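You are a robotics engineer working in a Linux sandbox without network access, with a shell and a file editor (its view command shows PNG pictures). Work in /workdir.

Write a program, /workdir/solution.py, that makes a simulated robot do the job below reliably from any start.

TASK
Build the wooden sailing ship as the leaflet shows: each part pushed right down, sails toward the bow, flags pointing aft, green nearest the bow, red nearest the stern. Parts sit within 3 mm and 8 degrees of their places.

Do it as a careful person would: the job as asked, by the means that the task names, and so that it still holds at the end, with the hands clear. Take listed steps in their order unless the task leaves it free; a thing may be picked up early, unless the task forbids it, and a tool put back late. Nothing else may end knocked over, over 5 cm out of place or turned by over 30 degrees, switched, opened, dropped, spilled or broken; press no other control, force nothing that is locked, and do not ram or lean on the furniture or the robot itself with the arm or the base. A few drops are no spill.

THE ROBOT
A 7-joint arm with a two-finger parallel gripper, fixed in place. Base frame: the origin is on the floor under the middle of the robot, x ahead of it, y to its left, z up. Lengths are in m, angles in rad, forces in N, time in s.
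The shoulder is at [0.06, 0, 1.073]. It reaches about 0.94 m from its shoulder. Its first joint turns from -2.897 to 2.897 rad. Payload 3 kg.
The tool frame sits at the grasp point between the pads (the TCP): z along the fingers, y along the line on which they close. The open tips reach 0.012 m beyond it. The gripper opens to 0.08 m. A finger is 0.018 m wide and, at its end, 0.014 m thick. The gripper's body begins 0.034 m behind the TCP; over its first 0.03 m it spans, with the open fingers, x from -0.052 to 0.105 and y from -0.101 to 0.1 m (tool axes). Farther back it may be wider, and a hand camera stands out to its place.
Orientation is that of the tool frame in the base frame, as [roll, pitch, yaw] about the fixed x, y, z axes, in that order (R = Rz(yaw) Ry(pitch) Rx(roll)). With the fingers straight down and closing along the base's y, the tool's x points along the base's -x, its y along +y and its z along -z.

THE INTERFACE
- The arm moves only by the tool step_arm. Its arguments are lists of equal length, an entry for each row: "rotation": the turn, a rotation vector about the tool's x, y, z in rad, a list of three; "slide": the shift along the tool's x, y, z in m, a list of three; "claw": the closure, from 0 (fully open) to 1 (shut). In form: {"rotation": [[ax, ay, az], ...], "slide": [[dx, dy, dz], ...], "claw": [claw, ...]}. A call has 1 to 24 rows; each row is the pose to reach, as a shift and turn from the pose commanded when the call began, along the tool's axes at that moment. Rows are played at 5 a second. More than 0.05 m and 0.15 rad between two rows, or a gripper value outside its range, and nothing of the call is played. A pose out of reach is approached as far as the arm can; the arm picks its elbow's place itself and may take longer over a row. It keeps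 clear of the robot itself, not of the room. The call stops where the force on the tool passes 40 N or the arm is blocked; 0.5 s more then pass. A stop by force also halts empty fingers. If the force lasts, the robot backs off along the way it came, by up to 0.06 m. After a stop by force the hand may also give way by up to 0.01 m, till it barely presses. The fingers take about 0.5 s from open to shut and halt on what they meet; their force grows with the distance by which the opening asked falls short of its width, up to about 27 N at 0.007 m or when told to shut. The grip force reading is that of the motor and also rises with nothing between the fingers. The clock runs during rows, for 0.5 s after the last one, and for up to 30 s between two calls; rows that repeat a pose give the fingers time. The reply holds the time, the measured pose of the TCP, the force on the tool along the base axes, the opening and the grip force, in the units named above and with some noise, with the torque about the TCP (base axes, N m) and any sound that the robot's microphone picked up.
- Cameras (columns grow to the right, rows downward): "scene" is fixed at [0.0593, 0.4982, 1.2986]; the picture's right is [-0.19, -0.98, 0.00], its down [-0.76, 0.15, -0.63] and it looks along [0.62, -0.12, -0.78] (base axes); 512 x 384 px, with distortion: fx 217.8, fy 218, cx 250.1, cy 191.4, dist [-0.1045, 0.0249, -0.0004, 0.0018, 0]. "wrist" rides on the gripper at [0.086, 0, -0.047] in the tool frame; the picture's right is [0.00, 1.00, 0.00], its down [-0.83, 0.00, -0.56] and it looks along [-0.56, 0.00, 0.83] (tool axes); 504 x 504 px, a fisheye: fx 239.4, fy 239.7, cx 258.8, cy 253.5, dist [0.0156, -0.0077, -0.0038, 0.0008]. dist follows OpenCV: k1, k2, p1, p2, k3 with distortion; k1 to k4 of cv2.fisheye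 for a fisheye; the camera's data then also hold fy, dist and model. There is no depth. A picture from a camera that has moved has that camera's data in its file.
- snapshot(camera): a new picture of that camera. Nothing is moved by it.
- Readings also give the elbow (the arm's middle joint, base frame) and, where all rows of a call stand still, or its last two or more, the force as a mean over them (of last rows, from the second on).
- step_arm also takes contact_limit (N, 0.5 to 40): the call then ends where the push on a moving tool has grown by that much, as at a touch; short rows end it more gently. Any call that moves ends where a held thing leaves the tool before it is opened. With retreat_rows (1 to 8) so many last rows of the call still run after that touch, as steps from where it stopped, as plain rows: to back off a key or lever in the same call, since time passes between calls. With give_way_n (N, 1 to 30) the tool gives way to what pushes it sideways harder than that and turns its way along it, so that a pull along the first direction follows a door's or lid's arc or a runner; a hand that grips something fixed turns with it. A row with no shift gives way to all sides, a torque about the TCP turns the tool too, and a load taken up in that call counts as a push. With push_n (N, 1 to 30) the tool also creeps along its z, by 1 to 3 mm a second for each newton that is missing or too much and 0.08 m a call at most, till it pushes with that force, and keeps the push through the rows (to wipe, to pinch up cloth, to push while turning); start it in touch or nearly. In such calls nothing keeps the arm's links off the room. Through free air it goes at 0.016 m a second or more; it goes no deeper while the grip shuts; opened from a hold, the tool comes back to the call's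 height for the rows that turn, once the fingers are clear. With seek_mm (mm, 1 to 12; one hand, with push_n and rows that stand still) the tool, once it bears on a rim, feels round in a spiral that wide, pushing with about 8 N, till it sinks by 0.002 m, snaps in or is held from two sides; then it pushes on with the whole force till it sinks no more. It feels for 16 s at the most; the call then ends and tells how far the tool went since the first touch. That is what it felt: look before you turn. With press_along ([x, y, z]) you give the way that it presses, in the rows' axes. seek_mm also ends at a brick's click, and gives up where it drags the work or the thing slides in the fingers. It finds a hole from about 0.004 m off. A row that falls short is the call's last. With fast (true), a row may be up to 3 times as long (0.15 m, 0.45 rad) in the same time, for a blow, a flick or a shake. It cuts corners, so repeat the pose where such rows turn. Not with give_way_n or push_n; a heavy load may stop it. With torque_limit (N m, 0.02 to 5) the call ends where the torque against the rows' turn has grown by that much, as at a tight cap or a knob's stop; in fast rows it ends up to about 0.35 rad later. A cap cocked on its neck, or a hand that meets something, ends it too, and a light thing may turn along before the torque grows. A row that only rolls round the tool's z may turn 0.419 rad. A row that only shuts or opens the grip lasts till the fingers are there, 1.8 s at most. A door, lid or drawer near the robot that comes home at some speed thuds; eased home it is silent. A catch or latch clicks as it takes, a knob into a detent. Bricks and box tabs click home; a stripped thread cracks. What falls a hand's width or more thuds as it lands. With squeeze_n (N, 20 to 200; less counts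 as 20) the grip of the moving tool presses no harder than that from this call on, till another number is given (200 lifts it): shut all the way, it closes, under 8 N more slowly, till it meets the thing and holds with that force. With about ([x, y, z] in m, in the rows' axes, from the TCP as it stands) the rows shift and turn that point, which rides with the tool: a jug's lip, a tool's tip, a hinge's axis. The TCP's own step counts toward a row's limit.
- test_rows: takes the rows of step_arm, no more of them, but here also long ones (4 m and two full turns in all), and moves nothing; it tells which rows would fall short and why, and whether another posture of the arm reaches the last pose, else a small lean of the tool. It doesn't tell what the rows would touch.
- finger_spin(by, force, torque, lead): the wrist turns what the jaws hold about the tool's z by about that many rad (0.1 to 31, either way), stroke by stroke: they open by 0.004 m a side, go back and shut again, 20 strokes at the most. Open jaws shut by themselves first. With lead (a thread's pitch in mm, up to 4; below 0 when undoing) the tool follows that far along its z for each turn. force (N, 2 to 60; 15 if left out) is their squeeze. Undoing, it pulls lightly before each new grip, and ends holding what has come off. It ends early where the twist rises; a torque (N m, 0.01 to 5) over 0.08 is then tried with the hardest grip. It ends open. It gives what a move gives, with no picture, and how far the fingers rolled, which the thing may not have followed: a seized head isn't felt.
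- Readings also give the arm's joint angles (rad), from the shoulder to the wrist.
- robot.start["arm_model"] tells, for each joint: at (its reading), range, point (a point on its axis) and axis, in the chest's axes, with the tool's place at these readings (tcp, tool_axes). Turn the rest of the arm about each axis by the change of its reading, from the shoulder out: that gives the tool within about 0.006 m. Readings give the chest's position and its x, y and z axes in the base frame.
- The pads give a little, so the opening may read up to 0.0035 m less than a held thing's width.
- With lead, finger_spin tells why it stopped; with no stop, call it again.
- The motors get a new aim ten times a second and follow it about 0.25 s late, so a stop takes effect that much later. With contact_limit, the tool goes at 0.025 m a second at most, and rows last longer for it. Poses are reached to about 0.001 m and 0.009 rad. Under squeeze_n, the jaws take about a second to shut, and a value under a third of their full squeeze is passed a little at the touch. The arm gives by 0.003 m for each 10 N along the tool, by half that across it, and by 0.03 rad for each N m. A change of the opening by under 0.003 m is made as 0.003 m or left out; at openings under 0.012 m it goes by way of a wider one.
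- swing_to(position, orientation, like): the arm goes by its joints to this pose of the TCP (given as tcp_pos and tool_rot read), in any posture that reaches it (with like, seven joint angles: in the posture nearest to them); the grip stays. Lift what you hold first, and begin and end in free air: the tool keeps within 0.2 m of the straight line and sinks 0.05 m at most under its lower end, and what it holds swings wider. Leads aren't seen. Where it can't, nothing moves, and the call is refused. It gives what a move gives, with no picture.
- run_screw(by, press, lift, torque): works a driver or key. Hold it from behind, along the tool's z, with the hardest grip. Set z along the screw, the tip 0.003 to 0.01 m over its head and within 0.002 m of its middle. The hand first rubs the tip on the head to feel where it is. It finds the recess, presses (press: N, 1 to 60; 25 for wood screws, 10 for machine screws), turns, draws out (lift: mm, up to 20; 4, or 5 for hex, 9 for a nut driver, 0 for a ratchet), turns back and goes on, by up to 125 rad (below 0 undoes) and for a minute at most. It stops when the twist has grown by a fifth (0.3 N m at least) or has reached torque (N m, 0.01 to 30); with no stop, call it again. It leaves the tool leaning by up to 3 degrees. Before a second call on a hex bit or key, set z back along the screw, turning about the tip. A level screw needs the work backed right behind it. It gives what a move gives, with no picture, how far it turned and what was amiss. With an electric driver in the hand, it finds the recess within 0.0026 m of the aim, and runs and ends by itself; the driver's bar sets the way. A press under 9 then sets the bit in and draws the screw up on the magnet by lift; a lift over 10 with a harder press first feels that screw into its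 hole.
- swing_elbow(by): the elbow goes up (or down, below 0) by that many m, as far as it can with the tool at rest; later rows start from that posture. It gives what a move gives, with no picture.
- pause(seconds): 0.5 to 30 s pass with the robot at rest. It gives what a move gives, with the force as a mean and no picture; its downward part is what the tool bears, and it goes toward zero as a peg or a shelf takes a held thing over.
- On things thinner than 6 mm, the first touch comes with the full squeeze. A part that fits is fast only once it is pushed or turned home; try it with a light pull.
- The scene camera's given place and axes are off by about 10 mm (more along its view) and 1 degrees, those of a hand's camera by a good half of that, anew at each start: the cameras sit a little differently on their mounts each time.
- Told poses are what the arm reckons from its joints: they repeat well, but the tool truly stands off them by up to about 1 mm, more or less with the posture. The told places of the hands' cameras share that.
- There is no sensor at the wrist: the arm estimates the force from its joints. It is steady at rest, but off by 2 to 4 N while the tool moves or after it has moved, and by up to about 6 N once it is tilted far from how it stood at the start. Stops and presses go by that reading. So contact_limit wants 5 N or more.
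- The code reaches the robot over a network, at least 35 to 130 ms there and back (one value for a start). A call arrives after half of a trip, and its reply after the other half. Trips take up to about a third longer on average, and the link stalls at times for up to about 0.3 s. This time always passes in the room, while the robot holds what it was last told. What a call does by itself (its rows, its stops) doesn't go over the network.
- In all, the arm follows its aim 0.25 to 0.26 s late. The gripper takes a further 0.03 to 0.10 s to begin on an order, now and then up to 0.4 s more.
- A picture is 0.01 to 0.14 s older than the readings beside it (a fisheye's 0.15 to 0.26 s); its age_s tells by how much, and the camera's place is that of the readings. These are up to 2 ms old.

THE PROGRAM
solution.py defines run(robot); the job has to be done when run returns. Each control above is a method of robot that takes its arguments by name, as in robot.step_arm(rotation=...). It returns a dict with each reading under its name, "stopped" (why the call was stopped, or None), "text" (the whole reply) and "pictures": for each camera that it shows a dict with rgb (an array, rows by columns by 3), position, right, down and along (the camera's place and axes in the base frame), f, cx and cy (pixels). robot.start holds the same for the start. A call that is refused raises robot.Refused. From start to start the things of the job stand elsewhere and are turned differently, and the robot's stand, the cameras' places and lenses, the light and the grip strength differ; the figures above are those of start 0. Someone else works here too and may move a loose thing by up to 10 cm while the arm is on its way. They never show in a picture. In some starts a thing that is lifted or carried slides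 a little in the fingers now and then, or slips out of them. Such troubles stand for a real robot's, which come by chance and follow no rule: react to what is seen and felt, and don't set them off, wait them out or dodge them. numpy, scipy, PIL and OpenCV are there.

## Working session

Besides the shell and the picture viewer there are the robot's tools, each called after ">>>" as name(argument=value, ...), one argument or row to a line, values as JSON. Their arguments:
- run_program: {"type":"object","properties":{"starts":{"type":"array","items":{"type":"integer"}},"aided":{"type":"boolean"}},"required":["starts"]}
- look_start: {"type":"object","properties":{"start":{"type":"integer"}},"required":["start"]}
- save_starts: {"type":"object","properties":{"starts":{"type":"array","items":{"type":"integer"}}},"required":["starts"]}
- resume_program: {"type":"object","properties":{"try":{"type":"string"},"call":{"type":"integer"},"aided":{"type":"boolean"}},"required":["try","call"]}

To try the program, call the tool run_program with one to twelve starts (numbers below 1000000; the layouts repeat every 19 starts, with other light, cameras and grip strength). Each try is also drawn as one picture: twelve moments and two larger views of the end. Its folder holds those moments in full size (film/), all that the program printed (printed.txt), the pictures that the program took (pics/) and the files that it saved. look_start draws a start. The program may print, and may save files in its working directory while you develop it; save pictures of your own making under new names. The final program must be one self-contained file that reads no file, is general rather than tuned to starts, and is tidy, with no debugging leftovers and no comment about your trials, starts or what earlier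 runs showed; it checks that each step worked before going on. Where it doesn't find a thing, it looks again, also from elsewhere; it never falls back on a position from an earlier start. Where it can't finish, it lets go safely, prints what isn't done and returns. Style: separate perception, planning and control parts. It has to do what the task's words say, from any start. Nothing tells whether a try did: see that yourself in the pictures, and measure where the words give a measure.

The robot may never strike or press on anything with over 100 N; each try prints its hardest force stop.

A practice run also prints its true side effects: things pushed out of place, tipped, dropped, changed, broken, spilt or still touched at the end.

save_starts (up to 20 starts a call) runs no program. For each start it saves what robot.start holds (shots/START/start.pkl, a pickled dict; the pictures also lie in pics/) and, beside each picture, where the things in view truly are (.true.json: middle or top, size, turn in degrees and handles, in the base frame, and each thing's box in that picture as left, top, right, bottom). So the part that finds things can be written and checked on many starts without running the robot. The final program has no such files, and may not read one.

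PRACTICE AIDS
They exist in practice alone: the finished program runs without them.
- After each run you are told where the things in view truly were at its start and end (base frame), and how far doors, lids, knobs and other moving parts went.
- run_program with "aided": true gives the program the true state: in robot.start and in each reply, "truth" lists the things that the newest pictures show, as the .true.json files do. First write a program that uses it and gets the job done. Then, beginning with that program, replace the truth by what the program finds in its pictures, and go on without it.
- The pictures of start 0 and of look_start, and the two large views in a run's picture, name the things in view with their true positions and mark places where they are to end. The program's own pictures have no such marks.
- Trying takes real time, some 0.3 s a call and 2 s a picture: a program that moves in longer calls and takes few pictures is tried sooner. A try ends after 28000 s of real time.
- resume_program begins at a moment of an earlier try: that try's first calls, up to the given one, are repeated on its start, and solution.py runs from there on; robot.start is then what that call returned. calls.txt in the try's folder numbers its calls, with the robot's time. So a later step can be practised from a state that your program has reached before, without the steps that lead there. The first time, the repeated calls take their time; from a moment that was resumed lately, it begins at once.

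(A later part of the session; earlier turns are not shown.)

View /workdir/tmp/a.png

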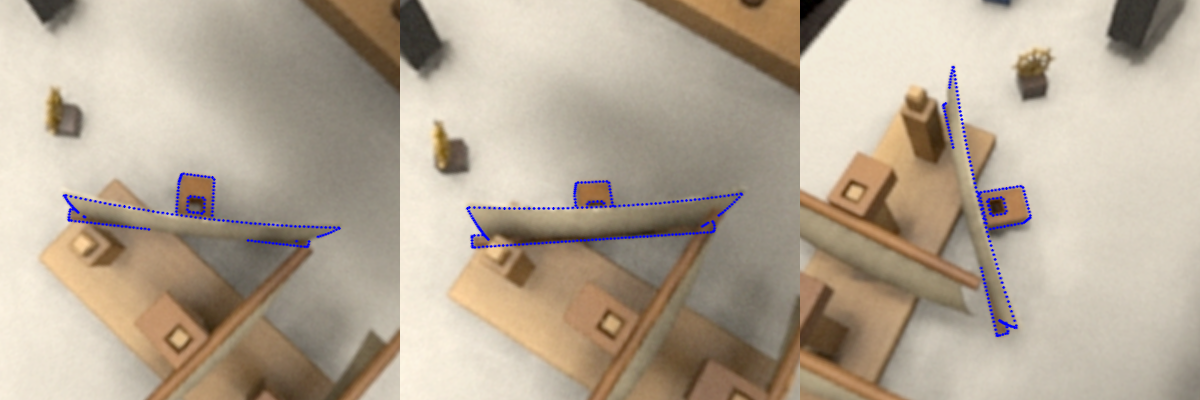

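```bash
cd /workdir; wc -l src/*.py
```

```text
    91 src/a_geom.py
   132 src/b2_parts.py
   100 src/b3_kinds.py
   184 src/b_shape.py
   134 src/c_cam.py
   107 src/d_fit.py
   128 src/e2_room.py
   117 src/e3_track.py
   281 src/e_find.py
    94 src/f_kin.py
   206 src/g_grasp.py
   238 src/h_plan.py
   173 src/i_moves.py
   132 src/j_arm.py
   246 src/k_look.py
   317 src/l_job.py
  2680 total
```

```bash
cd /workdir; cat src/g_grasp.py src/h_plan.py
```

```text
# =============================================================================
# Planning: grasps
# =============================================================================

MOST_TILT = 56 * DEG
FINGER_TIP = 11.5 * MM
PAD_GAP = 4.5 * MM
MOVE_COST = 3.0  # what it costs to put a part down and take it anew; a cost of 1 is a slight risk


def ramp(value, good, bad):
    """A cost that is 0 up to the good value and 1 at the bad one."""
    return np.maximum((value - good) / (bad - good), 0) ** 2


class Grasps:
    """Ways to hold a part: the tool's poses in the part's frame, the widths between the pads, and their costs."""

    def __init__(self, poses, widths, costs):
        self.poses, self.widths, self.costs = np.reshape(poses, (-1, 4, 4)), np.array(widths), np.array(costs)

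    def __len__(self):
        return len(self.costs)

    def only(self, picks):
        return Grasps(self.poses[picks], self.widths[picks], self.costs[picks])


def pad_places(shape, block, axis, R, slack=0.0):
    """Good places for the TCP, with widths and costs, when the tool is turned by R and pinches this block along the axis.

    slack tells how far the rest of the shape may stand out between the pads.
    """
    middle, size = block.mean(1), np.ptp(block, axis=1)
    width, first, second = size @ np.abs(R[:, 1]) + 2 * slack, (axis + 1) % 3, (axis + 2) % 3
    face = np.zeros((11, 11, 3))
    face[..., first], face[..., second] = np.meshgrid(*[np.linspace(-5, 5, 11) / 11 * size[k] for k in (first, second)])
    face, points = face.reshape(-1, 3) @ R, (shape.rough - middle) @ R
    beyond, finger = np.abs(points[:, 1]) - width / 2, PAD_GAP + 16 * MM + np.clip(-0.8 * points[:, 2] - 5 * MM, 0, 12 * MM)
    proud = np.r_[points[(beyond > 0.5 * MM) & (beyond < finger) & (np.abs(points[:, 0]) < 25 * MM)], [(1, 1, 1)]]
    sides, depths = (g.reshape(-1, 1) * MM for g in np.meshgrid(np.arange(-10, 11, 2), np.arange(-20, 4, 1.25)))
    touch = (np.abs(face[:, 0] - sides) < 8.9 * MM) & (np.abs(face[:, 2] - depths - 1.8 * MM) < 7.8 * MM)
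    area = touch.mean(1) * size[first] * size[second] / MM ** 2 + 1e-6
    contact = touch @ face / np.maximum(touch.sum(1, keepdims=True), 1)
    finger_room = np.maximum(np.abs(proud[:, 0] - sides) - 9.5 * MM, proud[:, 2] - depths - FINGER_TIP).min(1)
    palm_room = points[:, 2].min() - depths[:, 0] + 34 * MM
    lever = np.linalg.norm((middle + contact @ R.T)[:, :2], axis=1)
    off_pad = np.hypot(contact[:, 0] - sides[:, 0], contact[:, 2] - depths[:, 0] - 1.8 * MM)
    costs = ((60 / area) ** 2 + 0.3 * (np.minimum(lever, 15 * MM) / (10 * MM)) ** 2 + 0.5 * (off_pad / (10 * MM)) ** 2
             + np.clip(1 - finger_room / (4 * MM), 0, 9) ** 2 + np.clip(1 - palm_room / (10 * MM), 0, 9) ** 2)
    costs[(area < 35) | (finger_room < 1.2 * MM) | (palm_room < 3 * MM) | (width > 0.078 - 2 * PAD_GAP)] = np.inf
    table = costs.reshape(-1, 11)
    row, column = np.unravel_index(table.argmin(), table.shape)
    shallower = [r * 11 + table[r].argmin() for r in range(row + 1)]
    aside = [table[:, c].argmin() * 11 + c for c in (column - 4, column - 2, column + 2, column + 4) if 0 <= c < 11]
    return [(pose(R * flip, middle + R @ (sides[k, 0], 0, depths[k, 0])), width, costs[k])
            for k in shallower + aside if costs[k] < min(3, costs.min() + 1.5) for flip in ((1, 1, 1), (-1, -1, 1))]


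def blocks(pinches):
    return [(extents(*block) * MM, "xyz".index(axis)) for *block, axes in pinches for axis in axes]


@functools.cache
def grasps_of(kind):
    """The grasps that hold the part squarely, by two flat faces."""
    rows = []
    for (block, axis), angle in itertools.product(blocks(kind.pinches), np.arange(0, 360, 9)):
        R = turn(np.eye(3)[axis] * angle * DEG) @ np.roll(np.eye(3), axis - 1, 0)
        rows += pad_places(kind.shape, block, axis, R)
    return Grasps(*zip(*rows))


def rough_grasps(thing):
    """Grasps at any heading that will do to shift the part; the pads may take it askew or by its ends."""
    rows, kind = [(np.eye(4), 0, np.inf)], thing.kind
    for yaw, lean, roll in itertools.product(np.arange(0, 180, 10), np.arange(-45, 46, 15), (0, -13, 13)):
        R = thing.pose[:3, :3].T @ Rotation.from_euler("ZYX", (yaw, lean, roll), degrees=True).as_matrix() @ TOOL_DOWN
        for number, (block, axis) in enumerate(blocks(kind.pinches) + blocks(kind.ends)):
            skew = np.arccos(min(abs(R[axis, 1]), 1))
            if skew < 47 * DEG:
                extra = (skew / (40 * DEG)) ** 2 + abs(lean) * DEG * skew + abs(roll) / 20 + 0.5 * (number >= len(blocks(kind.pinches)))
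                places = pad_places(kind.shape, block, axis, R, min(5 * MM, 12 * MM * skew))
                rows += [(T, width, cost + extra) for T, width, cost in places]
    grasps = Grasps(*zip(*rows))
    return grasps.only(np.isfinite(grasps.costs + posture_cost(thing.pose @ grasps.poses, grasps.widths)))


def squared(kind, at):
    """The pose in which the pads will hold the part: a round one that lies rolls until its peg is square between them."""
    if kind.alike != ROUND or abs(at[2, 2]) > 0.7:
        return at
    return at @ pose(turn(EZ * ((heading(at[2, :3]) + np.pi / 4) % (np.pi / 2) - np.pi / 4)))


def tilt_cost(tools):
    """The cost of leaning the tool; infinite where it leans too far."""
    tilts = np.arccos(np.clip(-tools[..., 2, 2], -1, 1))
    return np.where(tilts < MOST_TILT, (tilts / (42 * DEG)) ** 2, np.inf)


def hand_bottom(tools, widths):
    """The lowest height to which the hand reaches, less the room that it should keep."""
    up, height = tools[..., 2, :3], tools[..., 2, 3]
    tips = FINGER_TIP * -up[..., 2] + 9 * MM * np.abs(up[..., 0]) + (widths / 2 + PAD_GAP + 14 * MM) * np.abs(up[..., 1])
    return height + np.minimum(-tips - 1.2 * MM, (up @ PALM.outmost.T).min(-1) - 5 * MM)


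def posture_cost(tools, widths):
    return np.where(hand_bottom(tools, widths) > BENCH_Z, tilt_cost(tools), np.inf)


@functools.cache
def toppling(kind):
    """A table of the part's sides; for each, the rest that it comes to when let go with that side up, and how doubtful that is."""
    steps = np.arange(3000) + 0.5
    heights, angles = 1 - steps / 1500, steps * np.pi * (3 - np.sqrt(5))
    ups = np.c_[np.sqrt(1 - heights ** 2)[:, None] * np.c_[np.cos(angles), np.sin(angles)], heights]
    arms, rolled = kind.firm - kind.centre, ups
    for _ in range(150):
        foot = arms[(rolled @ arms.T).argmin(1)]
        rolled = unit(rolled + 1.5 * DEG * unit(foot - rolled * np.sum(foot * rolled, 1, keepdims=True)))
    table = cKDTree(ups)
    doubts = angle_between(rolled[table.query(ups, 24)[1]], rolled[:, None]).max(1)
    return table, (rolled @ np.array([T[2, :3] for T, _ in kind.rests]).T).argmax(1), doubts


LEANING = np.array([pose(turn(EY * angle * DEG) @ TOOL_DOWN) for angle in range(-55, 56, 5)])


def lay_options(kind, grasps):
    """For each grasp and each lean of the tool: the part's height over the bench when it is let go, its rest and the cost."""
    leaning = LEANING[:, :3, :3]
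    ups = np.einsum("lk,gjk->glj", leaning[:, 2], grasps.poses[:, :3, :3])
    tools = np.zeros(ups.shape[:2] + (4, 4))
    tools[..., :3, :3], tools[..., 2, 3] = leaning, np.einsum("glj,gj->gl", ups, grasps.poses[:, :3, 3])
    heights = np.maximum(-(ups @ kind.firm.T).min(2), -hand_bottom(tools, grasps.widths[:, None]))
    table, outcomes, doubts = toppling(kind)
    nearest = table.query(ups)[1]
    rests, rest_rows = outcomes[nearest], np.array([T[2] for T, _ in kind.rests])
    fall = heights + ups @ kind.centre - (rest_rows @ (*kind.centre, 1))[rests]
    shaky = ramp(np.array([margin for _, margin in kind.rests]), 10 * DEG, 5 * DEG)
    costs = tilt_cost(tools) + fall / (10 * MM) + angle_between(ups, rest_rows[rests, :3]) + 6 * doubts[nearest] + shaky[rests]
    return heights, rests, np.where(fall < 0.025, costs, np.inf)


def come_to_rest(kind, at, rest):
    """The pose that a part takes when it topples from its pose into that rest."""
    R = aligning(at[:3, :3] @ rest[2, :3], EZ) @ at[:3, :3]
    return pose(R, (*(apply(at, kind.centre) - R @ kind.centre)[:2], BENCH_Z + rest[2, 3]))


@functools.lru_cache(30)
def makeshifts_at(kind, place):
    grasps = rough_grasps(Thing(kind, np.frombuffer(place).reshape(4, 4)))
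    return grasps, *lay_options(kind, grasps)[1:]


def makeshifts(thing):
    """The rough grasps for a part as it lies, with the rests that they lead to and the costs of that."""
    return makeshifts_at(thing.kind, thing.pose.tobytes())


def tipped_rest(kind, at):
    """The number of the rest into which a push tips a sail that lies badly, or None.

    From the back of its hub it falls onto its foot, and from its head onto its face.
    """
    x, y, z = at[2, :3]
    on_back, on_head = x > 0.75 and z < 0.35, z < -0.2 and x < 0.35 and abs(y) < 0.4
    if kind in SAILS and (on_back or on_head):
        return np.argmax([T[2, :3] @ ((1, 0, 1) if on_back else (-1, 0, 0)) for T, _ in kind.rests])
    return None


def tipping_push(sail):
    """The pose into which the sail is tipped, and paths of the shut fingers that do it, one for each way the tool may face."""
    rest = sail.kind.rests[tipped_rest(sail.kind, sail.pose)][0]
    way = unit(np.cross(sail.pose[:3, 1], EZ)) * np.sign(rest[2, 0])
    spot, steps = ((8, 0, 12), [(-8, -7), (18, -7)]) if rest[2, 0] > 0 else ((11, 0, 7), [(-16, 21), (12, 21), (36, 5)])
    fronts = apply(sail.pose, np.multiply(spot, MM)) + np.multiply(steps, MM) @ (way, EZ) + FINGER_TIP * EZ
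    paths = [[pose(turn(EZ * (heading(way) + angle * DEG)) @ TOOL_DOWN, front - way * half * MM) for front in fronts]
             for angle, half in ((0, 9), (180, 9), (90, 13), (270, 13))]
    return come_to_rest(sail.kind, shifted(sail.pose, 0.015 * way), rest), paths


@functools.cache
def regrasp_tables(kind):
    """The costs of taking the part from each rest with each grasp, and where each grasp can lay it at what cost."""
    grasps = grasps_of(kind)
    taking = [grasps.costs + posture_cost(squared(kind, shifted(T, BENCH_Z * EZ)) @ grasps.poses, grasps.widths)
              for T, _ in kind.rests]
    return np.array(taking), *lay_options(kind, grasps)[1:]


def regrasp_values(kind, finishing):
    """From the cost of finishing with each grasp: the cost from each rest on, and from each grasp on by way of a rest."""
    taking, rests, laying = regrasp_tables(kind)
    by_rest, tipped = np.inf, [tipped_rest(kind, T) for T, _ in kind.rests]
    for _ in range(4):
        from_rest = (taking + np.minimum(finishing, by_rest)).min(1)
        from_rest = np.minimum(from_rest, [np.inf if k is None else MOVE_COST + from_rest[k] for k in tipped])
        by_rest = (laying + from_rest[rests]).min(1) + MOVE_COST
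    return from_rest, by_rest


# =============================================================================
# Planning: keeping clear of things
# =============================================================================

class Scene:
    """What is known of the things on the bench."""

    def __init__(self):
        self.bench = self.hull = None
        self.fixtures, self.loose, self.seated = [], [], {}
        self.ever_filled = set()  # seats
        self.clutter = np.zeros((0, 3))
        self.failures = []  # poses of the tool in which something went wrong
        self.caution = 1.0  # the share of the usual least room that the hand has to keep

    @property
    def ship(self):
        return [self.hull, *self.seated.values()] if self.hull else []

    @property
    def things(self):
        return self.ship + self.fixtures + self.loose

    def add(self, things):
        for thing in things:
            (self.loose if thing.kind in PARTS else self.fixtures).append(thing)
            self.clutter = self.clutter[thing.clearance(self.clutter) > 12 * MM]

    def remove(self, thing):
        (self.loose if thing.kind in PARTS else self.fixtures).remove(thing)

    def fill(self, seat, part):
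        self.seated[seat] = part
        self.ever_filled.add(seat)

    def as_seated(self, seats):
        """The parts as they would sit in those of the seats that are empty."""
        return [Thing(seat.kind, self.hull.pose @ seat.poses[0]) for seat in seats if seat not in self.seated]

    def unseat(self, seat):
        """Takes back the part in the seat and those on top of it."""
        self.seated.pop(seat, None)
        for other in [other for other in self.seated if other.base is seat]:
            self.unseat(other)

    def lacking(self):
        return collections.Counter({kind: kind.count for kind in RACKS + PARTS}) - collections.Counter(t.kind for t in self.things)

    def move_ship(self, hull_pose):
        change = hull_pose @ inverse(self.hull.pose)
        for thing in self.ship:
            thing.pose = change @ thing.pose

    def obstacles(self, without=(), more=()):
        return Obstacles([thing for thing in self.things + list(more) if thing not in without], self)


class Obstacles:
    """Points on everything that the robot has to keep clear of."""

    CELL, CORNER = 5 * MM, np.array([-1.0, -1.0])

    def __init__(self, bodies, scene):
        self.failures, self.caution = scene.failures, scene.caution
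        self.points = np.concatenate([apply(body.pose, body.shape.rough) for body in bodies] + [scene.clutter]).astype(np.float32)

    def near(self, point, radius):
        return self.points[np.sum(np.square(self.points[:, :2] - point[:2]), 1) < radius ** 2]

    def mistrust(self, tool):
        """A cost for poses like those in which something went wrong."""
        return sum(2.0 for other in self.failures for apart, angle in [gap(tool, other)] if apart < 15 * MM and angle < 20 * DEG)

    def cells(self, points):
        return tuple(np.moveaxis(((points[..., :2] - self.CORNER) / self.CELL).astype(int).clip(0, 499), -1, 0))

    def tree(self):
        return cKDTree(self.points)

    def link_room(self, links):
        """The share of room that the arm keeps, for each row of balls on its links."""
        return (self.tree.query(links, distance_upper_bound=0.12)[0].min(1) - LINK_RADIUS - 0.008 * self.caution) / 0.035

    def heights(self):
        heights = np.full((500, 500), BENCH_Z, np.float32)
        np.maximum.at(heights, self.cells(self.points), self.points[:, 2])
        return heights

    def skyline(self):
        """The height above which it is safe to travel."""
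        return cv2.dilate(self.heights, cv2.getStructuringElement(cv2.MORPH_ELLIPSE, (11, 11))) + 0.022

    def needed_lift(self, tools, links, load=None):
        """How far each of the tool's poses has to be raised to be above the skyline; load is given in the tool's frame."""
        points = HAND_OUTLINE if load is None else np.r_[HAND_OUTLINE, apply(load.pose, load.shape.rough[::5])]
        ring = np.array([LINK_RADIUS * share * level(angle) - LINK_RADIUS * np.sqrt(1 - share ** 2) * EZ
                         for share in (0.45, 0.95) for angle in np.arange(0, 360, 30) * DEG])
        points = np.concatenate([spread_over(tools, points), (links[:, :, None] + ring).reshape(len(links), -1, 3)], 1)
        return np.maximum((self.skyline[self.cells(points)] - points[..., 2]).max(1), 0)


LINK_RADIUS = 0.065
HAND_OUTLINE = np.concatenate([PALM.rough[PALM.rough[:, 2] > -0.11][::2], PALM.corners,
                               np.mgrid[-10:11:20, -54:55:18, 10:11].reshape(3, -1).T * MM])
RISE = np.array([0, 8, 18, 30, 48, 72, 100, 135, 175, 220]) * MM
BACK_OFF = 30 * MM


def room_share(shape, points, least, plenty):
    """1 where the points stay plenty away from the shape, falling to 0 where they come as near as least."""
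    for axis in (2, 0, 1):
        points = points[np.abs(points[:, axis] - shape.middle[axis]) < shape.size[axis] / 2 + plenty]
    return min(1, (shape.clearance(points).min() - least) / (plenty - least)) if len(points) else 1


def hand_room(points, width, shifts, caution=1.0, own=False):
    """The share of room that the hand keeps from points in the tool's frame, when it is shifted in these ways."""
    least = 1
    for shift in shifts:
        moved = points - shift.astype(np.float32)
        jaws = moved[np.abs(moved[:, 0]) < 17 * MM]
        outside = np.abs(jaws[:, 1]) - width / 2
        jaws[:, 1] = outside - (PAD_GAP if own else outside.clip(0, PAD_GAP))
        least = min(least, room_share(FINGER, jaws, *((1.4 * MM, 3 * MM) if own else (1.8 * MM * caution, 4.5 * MM))),
                    room_share(PALM, moved, *((3 * MM, 6 * MM) if own else (4 * MM * caution, 14 * MM))))
        if least <= 0:
            break
    return least


class Stance:
    """How the hand stands at a part. It comes and goes along way, and straight up from there."""

    def __init__(self, grasp, tool, joints, way, cost):
        self.grasp, self.tool, self.joints, self.way, self.cost = grasp, tool, joints, way, cost
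        self.width, self.part = grasp.widths[0], tool @ inverse(grasp.poses[0])


class Site:
    """The stances at a part, for each of the grasps with the part at each of the poses; they are worked out on demand."""

    def __init__(self, kin, kind, poses, grasps, obstacles):
        self.kin, self.kind, self.grasps, self.obstacles = kin, kind, grasps, obstacles
        self.tools = np.array(poses)[:, None] @ grasps.poses
        self.bounds = posture_cost(self.tools, grasps.widths)
        self.points = [obstacles.near(apply(at, kind.shape.middle), 0.24 + kind.shape.radius) for at in poses]
        self.stances = {}

    def costs(self, picks):
        """The costs of the stances for these grasps, a row for each of the part's poses."""
        keys = list(itertools.product(range(len(self.tools)), picks))
        self.work_out([key for key in keys if key not in self.stances and np.isfinite(self.bounds[key])])
        return np.reshape([self.stances[key].cost if self.stances.get(key) else np.inf for key in keys], (len(self.tools), -1))

    def stance(self, k):
        """The best stance for a grasp, or None."""
        return self.stances.get((self.costs([k]).argmin(), k))

    def work_out(self, keys):
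        self.stances.update(dict.fromkeys(keys))
        free = [(key, room, way) for key in keys for room, way in [self.hand_way(*key)] if room > 0]
        if not free:
            return
        tools = np.array([self.tools[key] for key, _, _ in free])
        joints, reached = self.kin.solve(tools)
        raised, reached_too = self.kin.solve(tools + 0.06 * np.outer((0, 0, 1, 0), (0, 0, 0, 1)), joints, steps=8)
        strains = np.maximum(self.kin.strain(joints), self.kin.strain(raised))
        link_rooms = self.obstacles.link_room(self.kin.links(joints))
        for n, (key, room, way) in enumerate(free):
            if reached[n] and reached_too[n] and link_rooms[n] > 0:
                cost = self.bounds[key] + strains[n] + 2.5 * (1 - min(room, link_rooms[n])) ** 2 + self.obstacles.mistrust(tools[n])
                self.stances[key] = Stance(self.grasps.only([key[1]]), tools[n], joints[n], way, cost)

    def hand_way(self, place, k):
        """The share of room that the hand has as it comes and goes, and the way that it takes."""
        tool, width, points = self.tools[place, k], self.grasps.widths[k], self.points[place]
        up = tool[2, :3]
        points = apply(inverse(tool).astype(np.float32), points[points[:, 2] > hand_bottom(tool, width) - 0.02])
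        room = hand_room(points, width, np.outer(RISE, up), self.obstacles.caution)
        if room > 0 and up[2] > -0.999:
            own = apply(inverse(self.grasps.poses[k]), self.kind.shape.rough)
            if hand_room(own, width, np.outer(RISE[1:6], up), own=True) < 0.3:
                shifts = np.r_[np.outer((0.3, 0.65), -BACK_OFF * EZ), np.outer(RISE, up) - BACK_OFF * EZ]
                room = min(room, hand_room(points, width, shifts, self.obstacles.caution), hand_room(own, width, shifts[2:8], own=True))
                return room, -BACK_OFF * tool[:3, 2]
        return room, np.zeros(3)


def cheapest(bounds, costs, limit=np.inf):
    """The index with the least cost, and that cost. bounds are lower bounds, by which most costs need not be worked out."""
    best, order, size = None, np.argsort(bounds), 12
    while len(order := order[bounds[order] < limit - 0.05]):
        values = costs(order[:size], limit)
        if values.min() < limit:
            best, limit = order[values.argmin()], values.min()
        order, size = order[size:], min(2 * size, 300)
    return best, limit


def best_pick(site, onward=0.0, then=None, limit=np.inf):
    """The best stance to take a part in, and the whole cost with what follows: a cost for each grasp, or a site."""
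    def costs(picks, limit):
        values = given[picks] + site.costs(picks).min(0)
        if then is not None:
            hopeful = values + following[picks] < limit
            values[hopeful] += then.costs(picks[hopeful]).min(0)
            values[~hopeful] = np.inf
        return values

    given, following = site.grasps.costs + onward, 0 if then is None else then.bounds.min(0)
    k, cost = cheapest(given + site.bounds.min(0) + following, costs, limit)
    return (None, np.inf) if k is None else (site.stance(k), cost)


def route(kin, obstacles, start, posture, goal, load=None):
    """Poses that lead over everything, from straight above start to goal, itself raised over the skyline; or None."""
    ends, joints = np.array([start, goal]), np.array([posture, kin.solve([goal])[0][0]])
    ends[:, 2, 3] += obstacles.needed_lift(ends, kin.links(joints), load)
    joints, reached = kin.solve(ends, joints, margin=0.05, steps=10)
    if not reached[1]:
        return None
    joints = np.linspace(*joints, 50)
    tools = kin.forward(joints)[0]
    tools[[0, -1]] = ends
    for _ in range(2):
        heights = tools[:, 2, 3] + obstacles.needed_lift(tools, kin.links(joints), load)
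        for _ in range(1500):
            heights[1:-1] = np.maximum(heights[1:-1], (heights[:-2] + heights[2:]) / 2)
        tools[:, 2, 3] = heights
        joints, reached = kin.solve(tools, joints, margin=0.05, steps=6)
        reached[[0, -1]] = True
        tools[~reached] = kin.forward(joints)[0][~reached]
    return tools
```

```bash
cd /workdir; cat src/i_moves.py src/j_arm.py
```

```text
# =============================================================================
# Planning: moves
# =============================================================================

# The part to take and how. With a seat, it is meant for that seat; direct tells whether it gets there in this grasp.
Move = collections.namedtuple("Move", "cost thing stance seat direct")
NO_MOVE = Move(np.inf, None, None, None, False)


class Planner:
    def __init__(self, kin, scene):
        self.kin, self.scene = kin, scene

    def seat_poses(self, seat):
        return [self.scene.hull.pose @ T for T in seat.poses]

    def seat_site(self, seat, grasps, without=()):
        return Site(self.kin, seat.kind, self.seat_poses(seat), grasps, self.scene.obstacles(without))

    def pick_site(self, thing, without=(), more=(), grasps=None):
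        grasps = grasps_of(thing.kind) if grasps is None else grasps
        return Site(self.kin, thing.kind, [thing.pose], grasps, self.scene.obstacles([thing, *without], more))

    def tipping(self, thing, without=(), more=()):
        """The stance from which to tip over a sail that lies badly, or None; its width is zero."""
        if tipped_rest(thing.kind, thing.pose) is None:
            return None
        obstacles, (fallen, paths) = self.scene.obstacles([thing, *without], more), tipping_push(thing)
        points, stances = np.r_[obstacles.near(thing.middle, 0.14), np.zeros((1, 3))], []
        if Body(thing.shape, fallen).clearance(points).min() > 6 * MM:
            for path in paths:
                tools = [between(a, b, share) for a, b in itertools.pairwise(path) for share in (0, 0.5)] + path[-1:]
                grasps = Grasps(inverse(thing.pose) @ tools, *np.zeros((2, len(tools))))
                site = Site(self.kin, thing.kind, [thing.pose], grasps, obstacles)
                if np.isfinite(cost := site.costs(range(len(tools))).max()):
                    stances.append(site.stance(0))
                    stances[-1].cost = cost + 0.5 * abs(unit(path[1][:3, 3] - path[0][:3, 3]) @ path[0][:3, 1])
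        return min(stances, key=lambda stance: stance.cost, default=None)

    def finishing(self, kind, site=None):
        """For each grasp, the cost of putting the part into the seat at the site; with no site, of holding it upright."""
        return tilt_cost(grasps_of(kind).poses) if site is None else site.costs(range(len(site.grasps))).min(0)

    def covering(self, thing):
        """The loose parts that lie over this one."""
        def lies_over(other):
            points = apply(other.pose, other.shape.rough)
            points = points[thing.clearance(points) > 1.5 * MM]
            return thing.hides(thing.middle - 5 * EZ, points).sum() > 2

        return [other for other in neighbours(thing, self.scene.loose, 0.0) if lies_over(other)]

    def in_the_way(self, move):
        """The loose parts that hinder the hand in the move."""
        tool, others = move.stance.tool, [other for other in self.scene.loose if other is not move.thing]
        shifts = np.outer(RISE, tool[2, :3])
        shifts = np.r_[shifts, shifts + move.stance.way @ tool[:3, :3]]
        rooms = [hand_room(apply(inverse(tool) @ other.pose, other.shape.rough), move.stance.width, shifts) for other in others]
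        return [others[k] for k in np.argsort(rooms) if rooms[k] < 0.5]

    def best_move(self, pairs, without=(), more=(), limit=np.inf):
        """The cheapest way to begin with one of the pairs of a part and its seat; with no seat, the part is put aside."""
        def weigh(thing, seat, site, onward, then=None):
            nonlocal best
            stance, cost = best_pick(site, onward + delays[seat], then, best.cost)
            if stance:
                best = Move(cost, thing, stance, seat, then is not None)

        best = NO_MOVE._replace(cost=limit)
        sites = {thing: self.pick_site(thing, without, more) for thing in dict(pairs)}
        delays = {seat: 0.4 * k for k, seat in enumerate(dict.fromkeys(seat for _, seat in pairs))}
        targets = {seat: seat and self.seat_site(seat, grasps_of(seat.kind), sites) for seat in delays}
        values = functools.cache(lambda kind, seat: regrasp_values(kind, self.finishing(kind, targets[seat])))
        for thing, seat in pairs:
            if seat:
                weigh(thing, seat, sites[thing], 0.0, targets[seat])
        for thing, seat in pairs:
            if best.cost > MOVE_COST + 1 + delays[seat]:
                weigh(thing, seat, sites[thing], values(thing.kind, seat)[1])
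                if stance := self.tipping(thing, without, more):
                    cost = stance.cost + values(thing.kind, seat)[0][tipped_rest(thing.kind, thing.pose)] + delays[seat] + MOVE_COST * (1 if seat else 2)
                    best = min(best, Move(cost, thing, stance, seat, False), key=lambda move: move.cost)
        for thing, seat in pairs:
            if best.cost > MOVE_COST + 3 + delays[seat]:
                grasps, rests, costs = makeshifts(thing)
                onward = (costs + values(thing.kind, seat)[0][rests]).min(1) + MOVE_COST
                weigh(thing, seat, self.pick_site(thing, without, more, grasps), onward)
        return best if best.thing else NO_MOVE

    def next_move(self, pairs, depth=2):
        """The best move for one of the pairs, or one that puts aside a part which is in the way."""
        best = self.best_move([(thing, seat) for thing, seat in pairs if not self.covering(thing)])
        for thing, seat in dict(pairs[::-1]).items():
            if depth and best.cost > 2 * MOVE_COST + 1:
                free = self.best_move([(thing, seat)], self.scene.loose, limit=best.cost - MOVE_COST)
                blockers = list(dict.fromkeys(self.covering(thing) + self.in_the_way(free))) if free.thing else []
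                for blocker in blockers[:2]:
                    first = self.next_move([(blocker, None)], depth - 1)
                    cost = free.cost + first.cost + MOVE_COST * (len(blockers) - 1)
                    best = min(best, first._replace(cost=cost), key=lambda move: move.cost)
        return best

    def move_toward(self, seats):
        """The best move toward filling one of the seats. At need it pulls a part from under another, or goes closer to things."""
        pairs = [(thing, seat) for seat in seats for thing in self.scene.loose if thing.kind is seat.kind]
        for self.scene.caution in (1.0, 0.1):
            for plan in (self.next_move, self.best_move):
                if (move := plan(pairs)).thing:
                    return move
        return NO_MOVE

    def precaution(self, seats):
        """A move that puts aside a part which would be hard to get at once these seats are filled."""
        coming = self.scene.as_seated(seats)
        for thing in self.scene.loose:
            if any(np.linalg.norm((thing.middle - part.middle)[:2]) < 0.13 + part.shape.radius for part in coming):
                finishing = self.finishing(thing.kind)
                onward = np.minimum(finishing, regrasp_values(thing.kind, finishing)[1])
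                later = best_pick(self.pick_site(thing, self.scene.loose, coming), onward)[1]
                if later > MOVE_COST + 1:
                    later = min(later, self.best_move([(thing, None)], self.scene.loose, coming, later).cost)
                    if self.best_move([(thing, None)], self.scene.loose, limit=later - 1.5).thing:
                        move = self.next_move([(thing, None)])
                        if move.thing:
                            return move
        return NO_MOVE

    def free_spots(self, kind, obstacles, count):
        """Good places on the bench to lay a part, each with a cost."""
        along = apply(inverse(self.scene.bench), self.scene.hull.middle)[0]
        grid = np.mgrid[along - 0.45:along + 0.45:0.01, 0.05:0.4:0.01, 0:1].reshape(3, -1).T
        spots = apply(self.scene.bench, grid)
        low, tall = (ndimage.distance_transform_edt(obstacles.heights < BENCH_Z + height)[obstacles.cells(spots)] * obstacles.CELL
                     for height in (MM, 0.04))
        reach = np.linalg.norm((spots - self.kin.shoulder)[:, :2], axis=1)
        costs = (ramp(low - kind.shape.radius, 0.035, 0.012) + ramp(tall, 0.15, 0.06)
                 + ramp(grid[:, 1] - kind.shape.radius, 0.08, 0.03) + ramp(abs(reach - 0.53), 0, 0.25))
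        costs[low < kind.shape.radius + 5 * MM] += 10
        chosen = []
        for _ in range(count):
            best = costs.argmin()
            chosen.append((spots[best], costs[best]))
            costs[np.linalg.norm(spots - spots[best], axis=1) < 0.06] = np.inf
        return chosen

    def lay_down(self, kind, grasp, seat=None):
        """The stance in which to lay the held part on the bench, and the pose to which it should come; it is meant for the seat."""
        finishing = self.finishing(kind, seat and self.seat_site(seat, grasps_of(kind)))
        from_rest, by_rest = regrasp_values(kind, finishing)
        heights, rests, costs = (table[0] for table in lay_options(kind, grasp))
        totals = np.minimum(costs, 20) + np.minimum(from_rest[rests], 20) + tilt_cost(LEANING)
        coming = self.scene.as_seated(itertools.chain(*STEPS) if seat is None else [])
        options = []
        for (spot, cost), lean in itertools.product(self.free_spots(kind, self.scene.obstacles(more=coming), 5), np.argsort(totals)[:3]):
            for yaw in np.arange(0, 360, 30) * DEG:
                R = turn(EZ * yaw) @ LEANING[lean, :3, :3] @ grasp.poses[0, :3, :3].T
                options.append((pose(R, (*(spot - R @ kind.centre)[:2], BENCH_Z + heights[lean] + 0.1 * MM)), lean, cost))
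        site = Site(self.kin, kind, [at for at, _, _ in options], grasp, self.scene.obstacles())
        costs = site.costs([0])[:, 0] + [cost + totals[lean] - tilt_cost(LEANING[lean]) for _, lean, cost in options]
        best, least = (None, None), np.inf
        for k in np.argsort(costs)[:40]:
            if costs[k] < least - 0.3:
                at, lean, _ = options[k]
                thing = Thing(kind, squared(kind, come_to_rest(kind, at, kind.rests[rests[lean]][0])))
                onward = best_pick(self.pick_site(thing, more=coming), np.minimum(finishing, by_rest), limit=from_rest[rests[lean]] + 4)[1]
                if stance := self.tipping(thing, more=coming):
                    onward = min(onward, stance.cost + MOVE_COST + from_rest[tipped_rest(kind, thing.pose)])
                cost = costs[k] + np.clip(np.nan_to_num(onward - min(from_rest[rests[lean]], 20)), 0, 5)
                if cost < least:
                    best, least = (site.stances[k, 0], thing.pose), cost
        return best


# =============================================================================
# Control: the arm
# =============================================================================

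class Trouble(Exception):
    """Something did not go as planned."""


class FellShort(Trouble):
    """The arm did not come to where it was sent."""


class Stuck(Exception):
    """The job cannot be finished."""


class Arm:
    """Moves the tool. Rows count from the commanded pose, which is therefore kept track of as aim."""

    FULL_OPENING = 0.08
    FAST, STEADY, GENTLE, SLOW = 0.045, 0.02, 0.01, 0.005  # lengths of rows

    def __init__(self, robot):
        self.robot = robot
        self.read(robot.start)
        self.aim, self.closure = self.tool, 1 - min(self.opening / self.FULL_OPENING, 1)
        self.mount = inverse(self.tool) @ camera_pose(robot.start["pictures"]["wrist"])
        self.loaded = False

    def read(self, reply):
        self.tool = pose(Rotation.from_euler("xyz", reply["tool_rot"]).as_matrix(), reply["tcp_pos"])
        self.joints, self.opening = np.array(reply["joint angles"]), reply["gripper_width"]
        self.force = np.linalg.norm(reply["force"])
        self.reply = reply  #DBG

    def play(self, poses, **options):
        """Goes through the poses; tells whether it came to the last one without being stopped."""
        for first in range(0, len(poses), 20):
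            some = np.array(poses[first:first + 20])
            rows = inverse(self.aim) @ some
            reply = self.robot.step_arm(rotation=turn_vector(rows[:, :3, :3]).tolist(), slide=rows[:, :3, 3].tolist(),
                                        claw=[self.closure] * len(rows), **options)
            self.read(reply)
            sound(reply)  #DBG
            if reply["stopped"] and "as much as was asked" not in reply["stopped"]: log("STOP", reply["stopped"], show(self.tool))  #DBG
            self.aim = self.tool if reply["stopped"] else some[-1]
            if self.loaded and self.empty:
                self.loaded = False
                raise Trouble("the part slipped out of the fingers")
            if reply["stopped"]:
                return False
        return True

    @property
    def empty(self):
        return self.opening < 0.4 * MM

    def rows(self, poses, step):
        """Evenly spaced rows from the commanded pose through these poses."""
        poses = [self.aim, *poses]
        times = np.cumsum([0] + [max(apart / step, angle / 0.135) + 1e-6 for apart, angle in map(gap, poses, poses[1:])])
        places = np.interp(np.linspace(0, times[-1], int(times[-1]) + 2)[1:], times, np.arange(len(poses)))
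        return [between(poses[k], poses[k + 1], place - k) for place in places for k in [min(int(place), len(poses) - 2)]]

    def follow(self, poses, step):
        """Moves through free air along the poses and comes to rest."""
        if not self.play(self.rows(poses, step) + [poses[-1]] * (2 if step > self.STEADY else 1)):
            raise Trouble("the arm was stopped on its way")
        if self.misses(3 * MM) and self.force > 10:
            log("BLOCKED", show(inverse(self.aim) @ self.tool), self.joints, self.reply["force"])  #DBG
            self.play(self.rows([shifted(self.tool, 0.02 * EZ)], self.GENTLE))
            raise Trouble("the hand met something")
        if self.misses(6 * MM):
            log("  lag", show(inverse(self.aim) @ self.tool))  #DBG
            self.play([self.aim] * 3)
        if self.misses(3 * MM):
            if self.misses(5 * MM): log("SHORT", show(inverse(self.aim) @ self.tool), self.joints, self.reply["force"])  #DBG
            far, self.aim = self.misses(10 * MM), self.tool
            if far:
                raise FellShort("the arm fell short")

    def misses(self, limit):
        apart, angle = gap(self.aim, self.tool)
        return max(apart, 0.12 * angle) > limit

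    def corrected(self, goal):
        """The pose to command so that the tool truly comes to a goal nearby."""
        return goal @ inverse(self.tool) @ self.aim

    def move(self, goal, step=STEADY):
        self.follow([self.corrected(goal)], step)

    def feel(self, poses, force, step=SLOW):
        """Moves slowly through the poses, but stops where it meets this force; tells whether it came to the last."""
        return self.play(self.rows([self.corrected(at) for at in poses], step), contact_limit=force)

    def creep(self, goal):
        """Moves in among things, where it should touch nothing."""
        if not self.feel([goal], 9, self.STEADY) and gap(self.tool, goal)[0] > 2 * MM:
            log("TOUCH", show(inverse(goal) @ self.tool), self.joints, self.reply["force"])  #DBG
            self.move(shifted(self.tool, 0.01 * EZ), self.GENTLE)
            raise Trouble("something is in the way")

    def ease_off(self):
        """Stops pushing."""
        self.play([self.tool] * 2)

    def set_opening(self, width):
        """The fingers go to this width with the next move."""
        self.closure = 1 - min(width / self.FULL_OPENING, 1)

    def open(self, width):
        self.loaded = False
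        self.set_opening(width)
        self.play([self.aim] * 2)

    def shut(self):
        self.set_opening(0)
        self.play([self.aim] * 3)

    def raise_elbow(self):
        self.read(self.robot.swing_elbow(by=0.2))
        self.aim = self.tool

    def look(self):
        reply = self.robot.snapshot(camera="wrist")
        picture = reply["pictures"]["wrist"]
        self.tool = camera_pose(picture) @ inverse(self.mount)
        keep(self, reply)  #DBG
        return View(picture, self.tool, self.opening)
```

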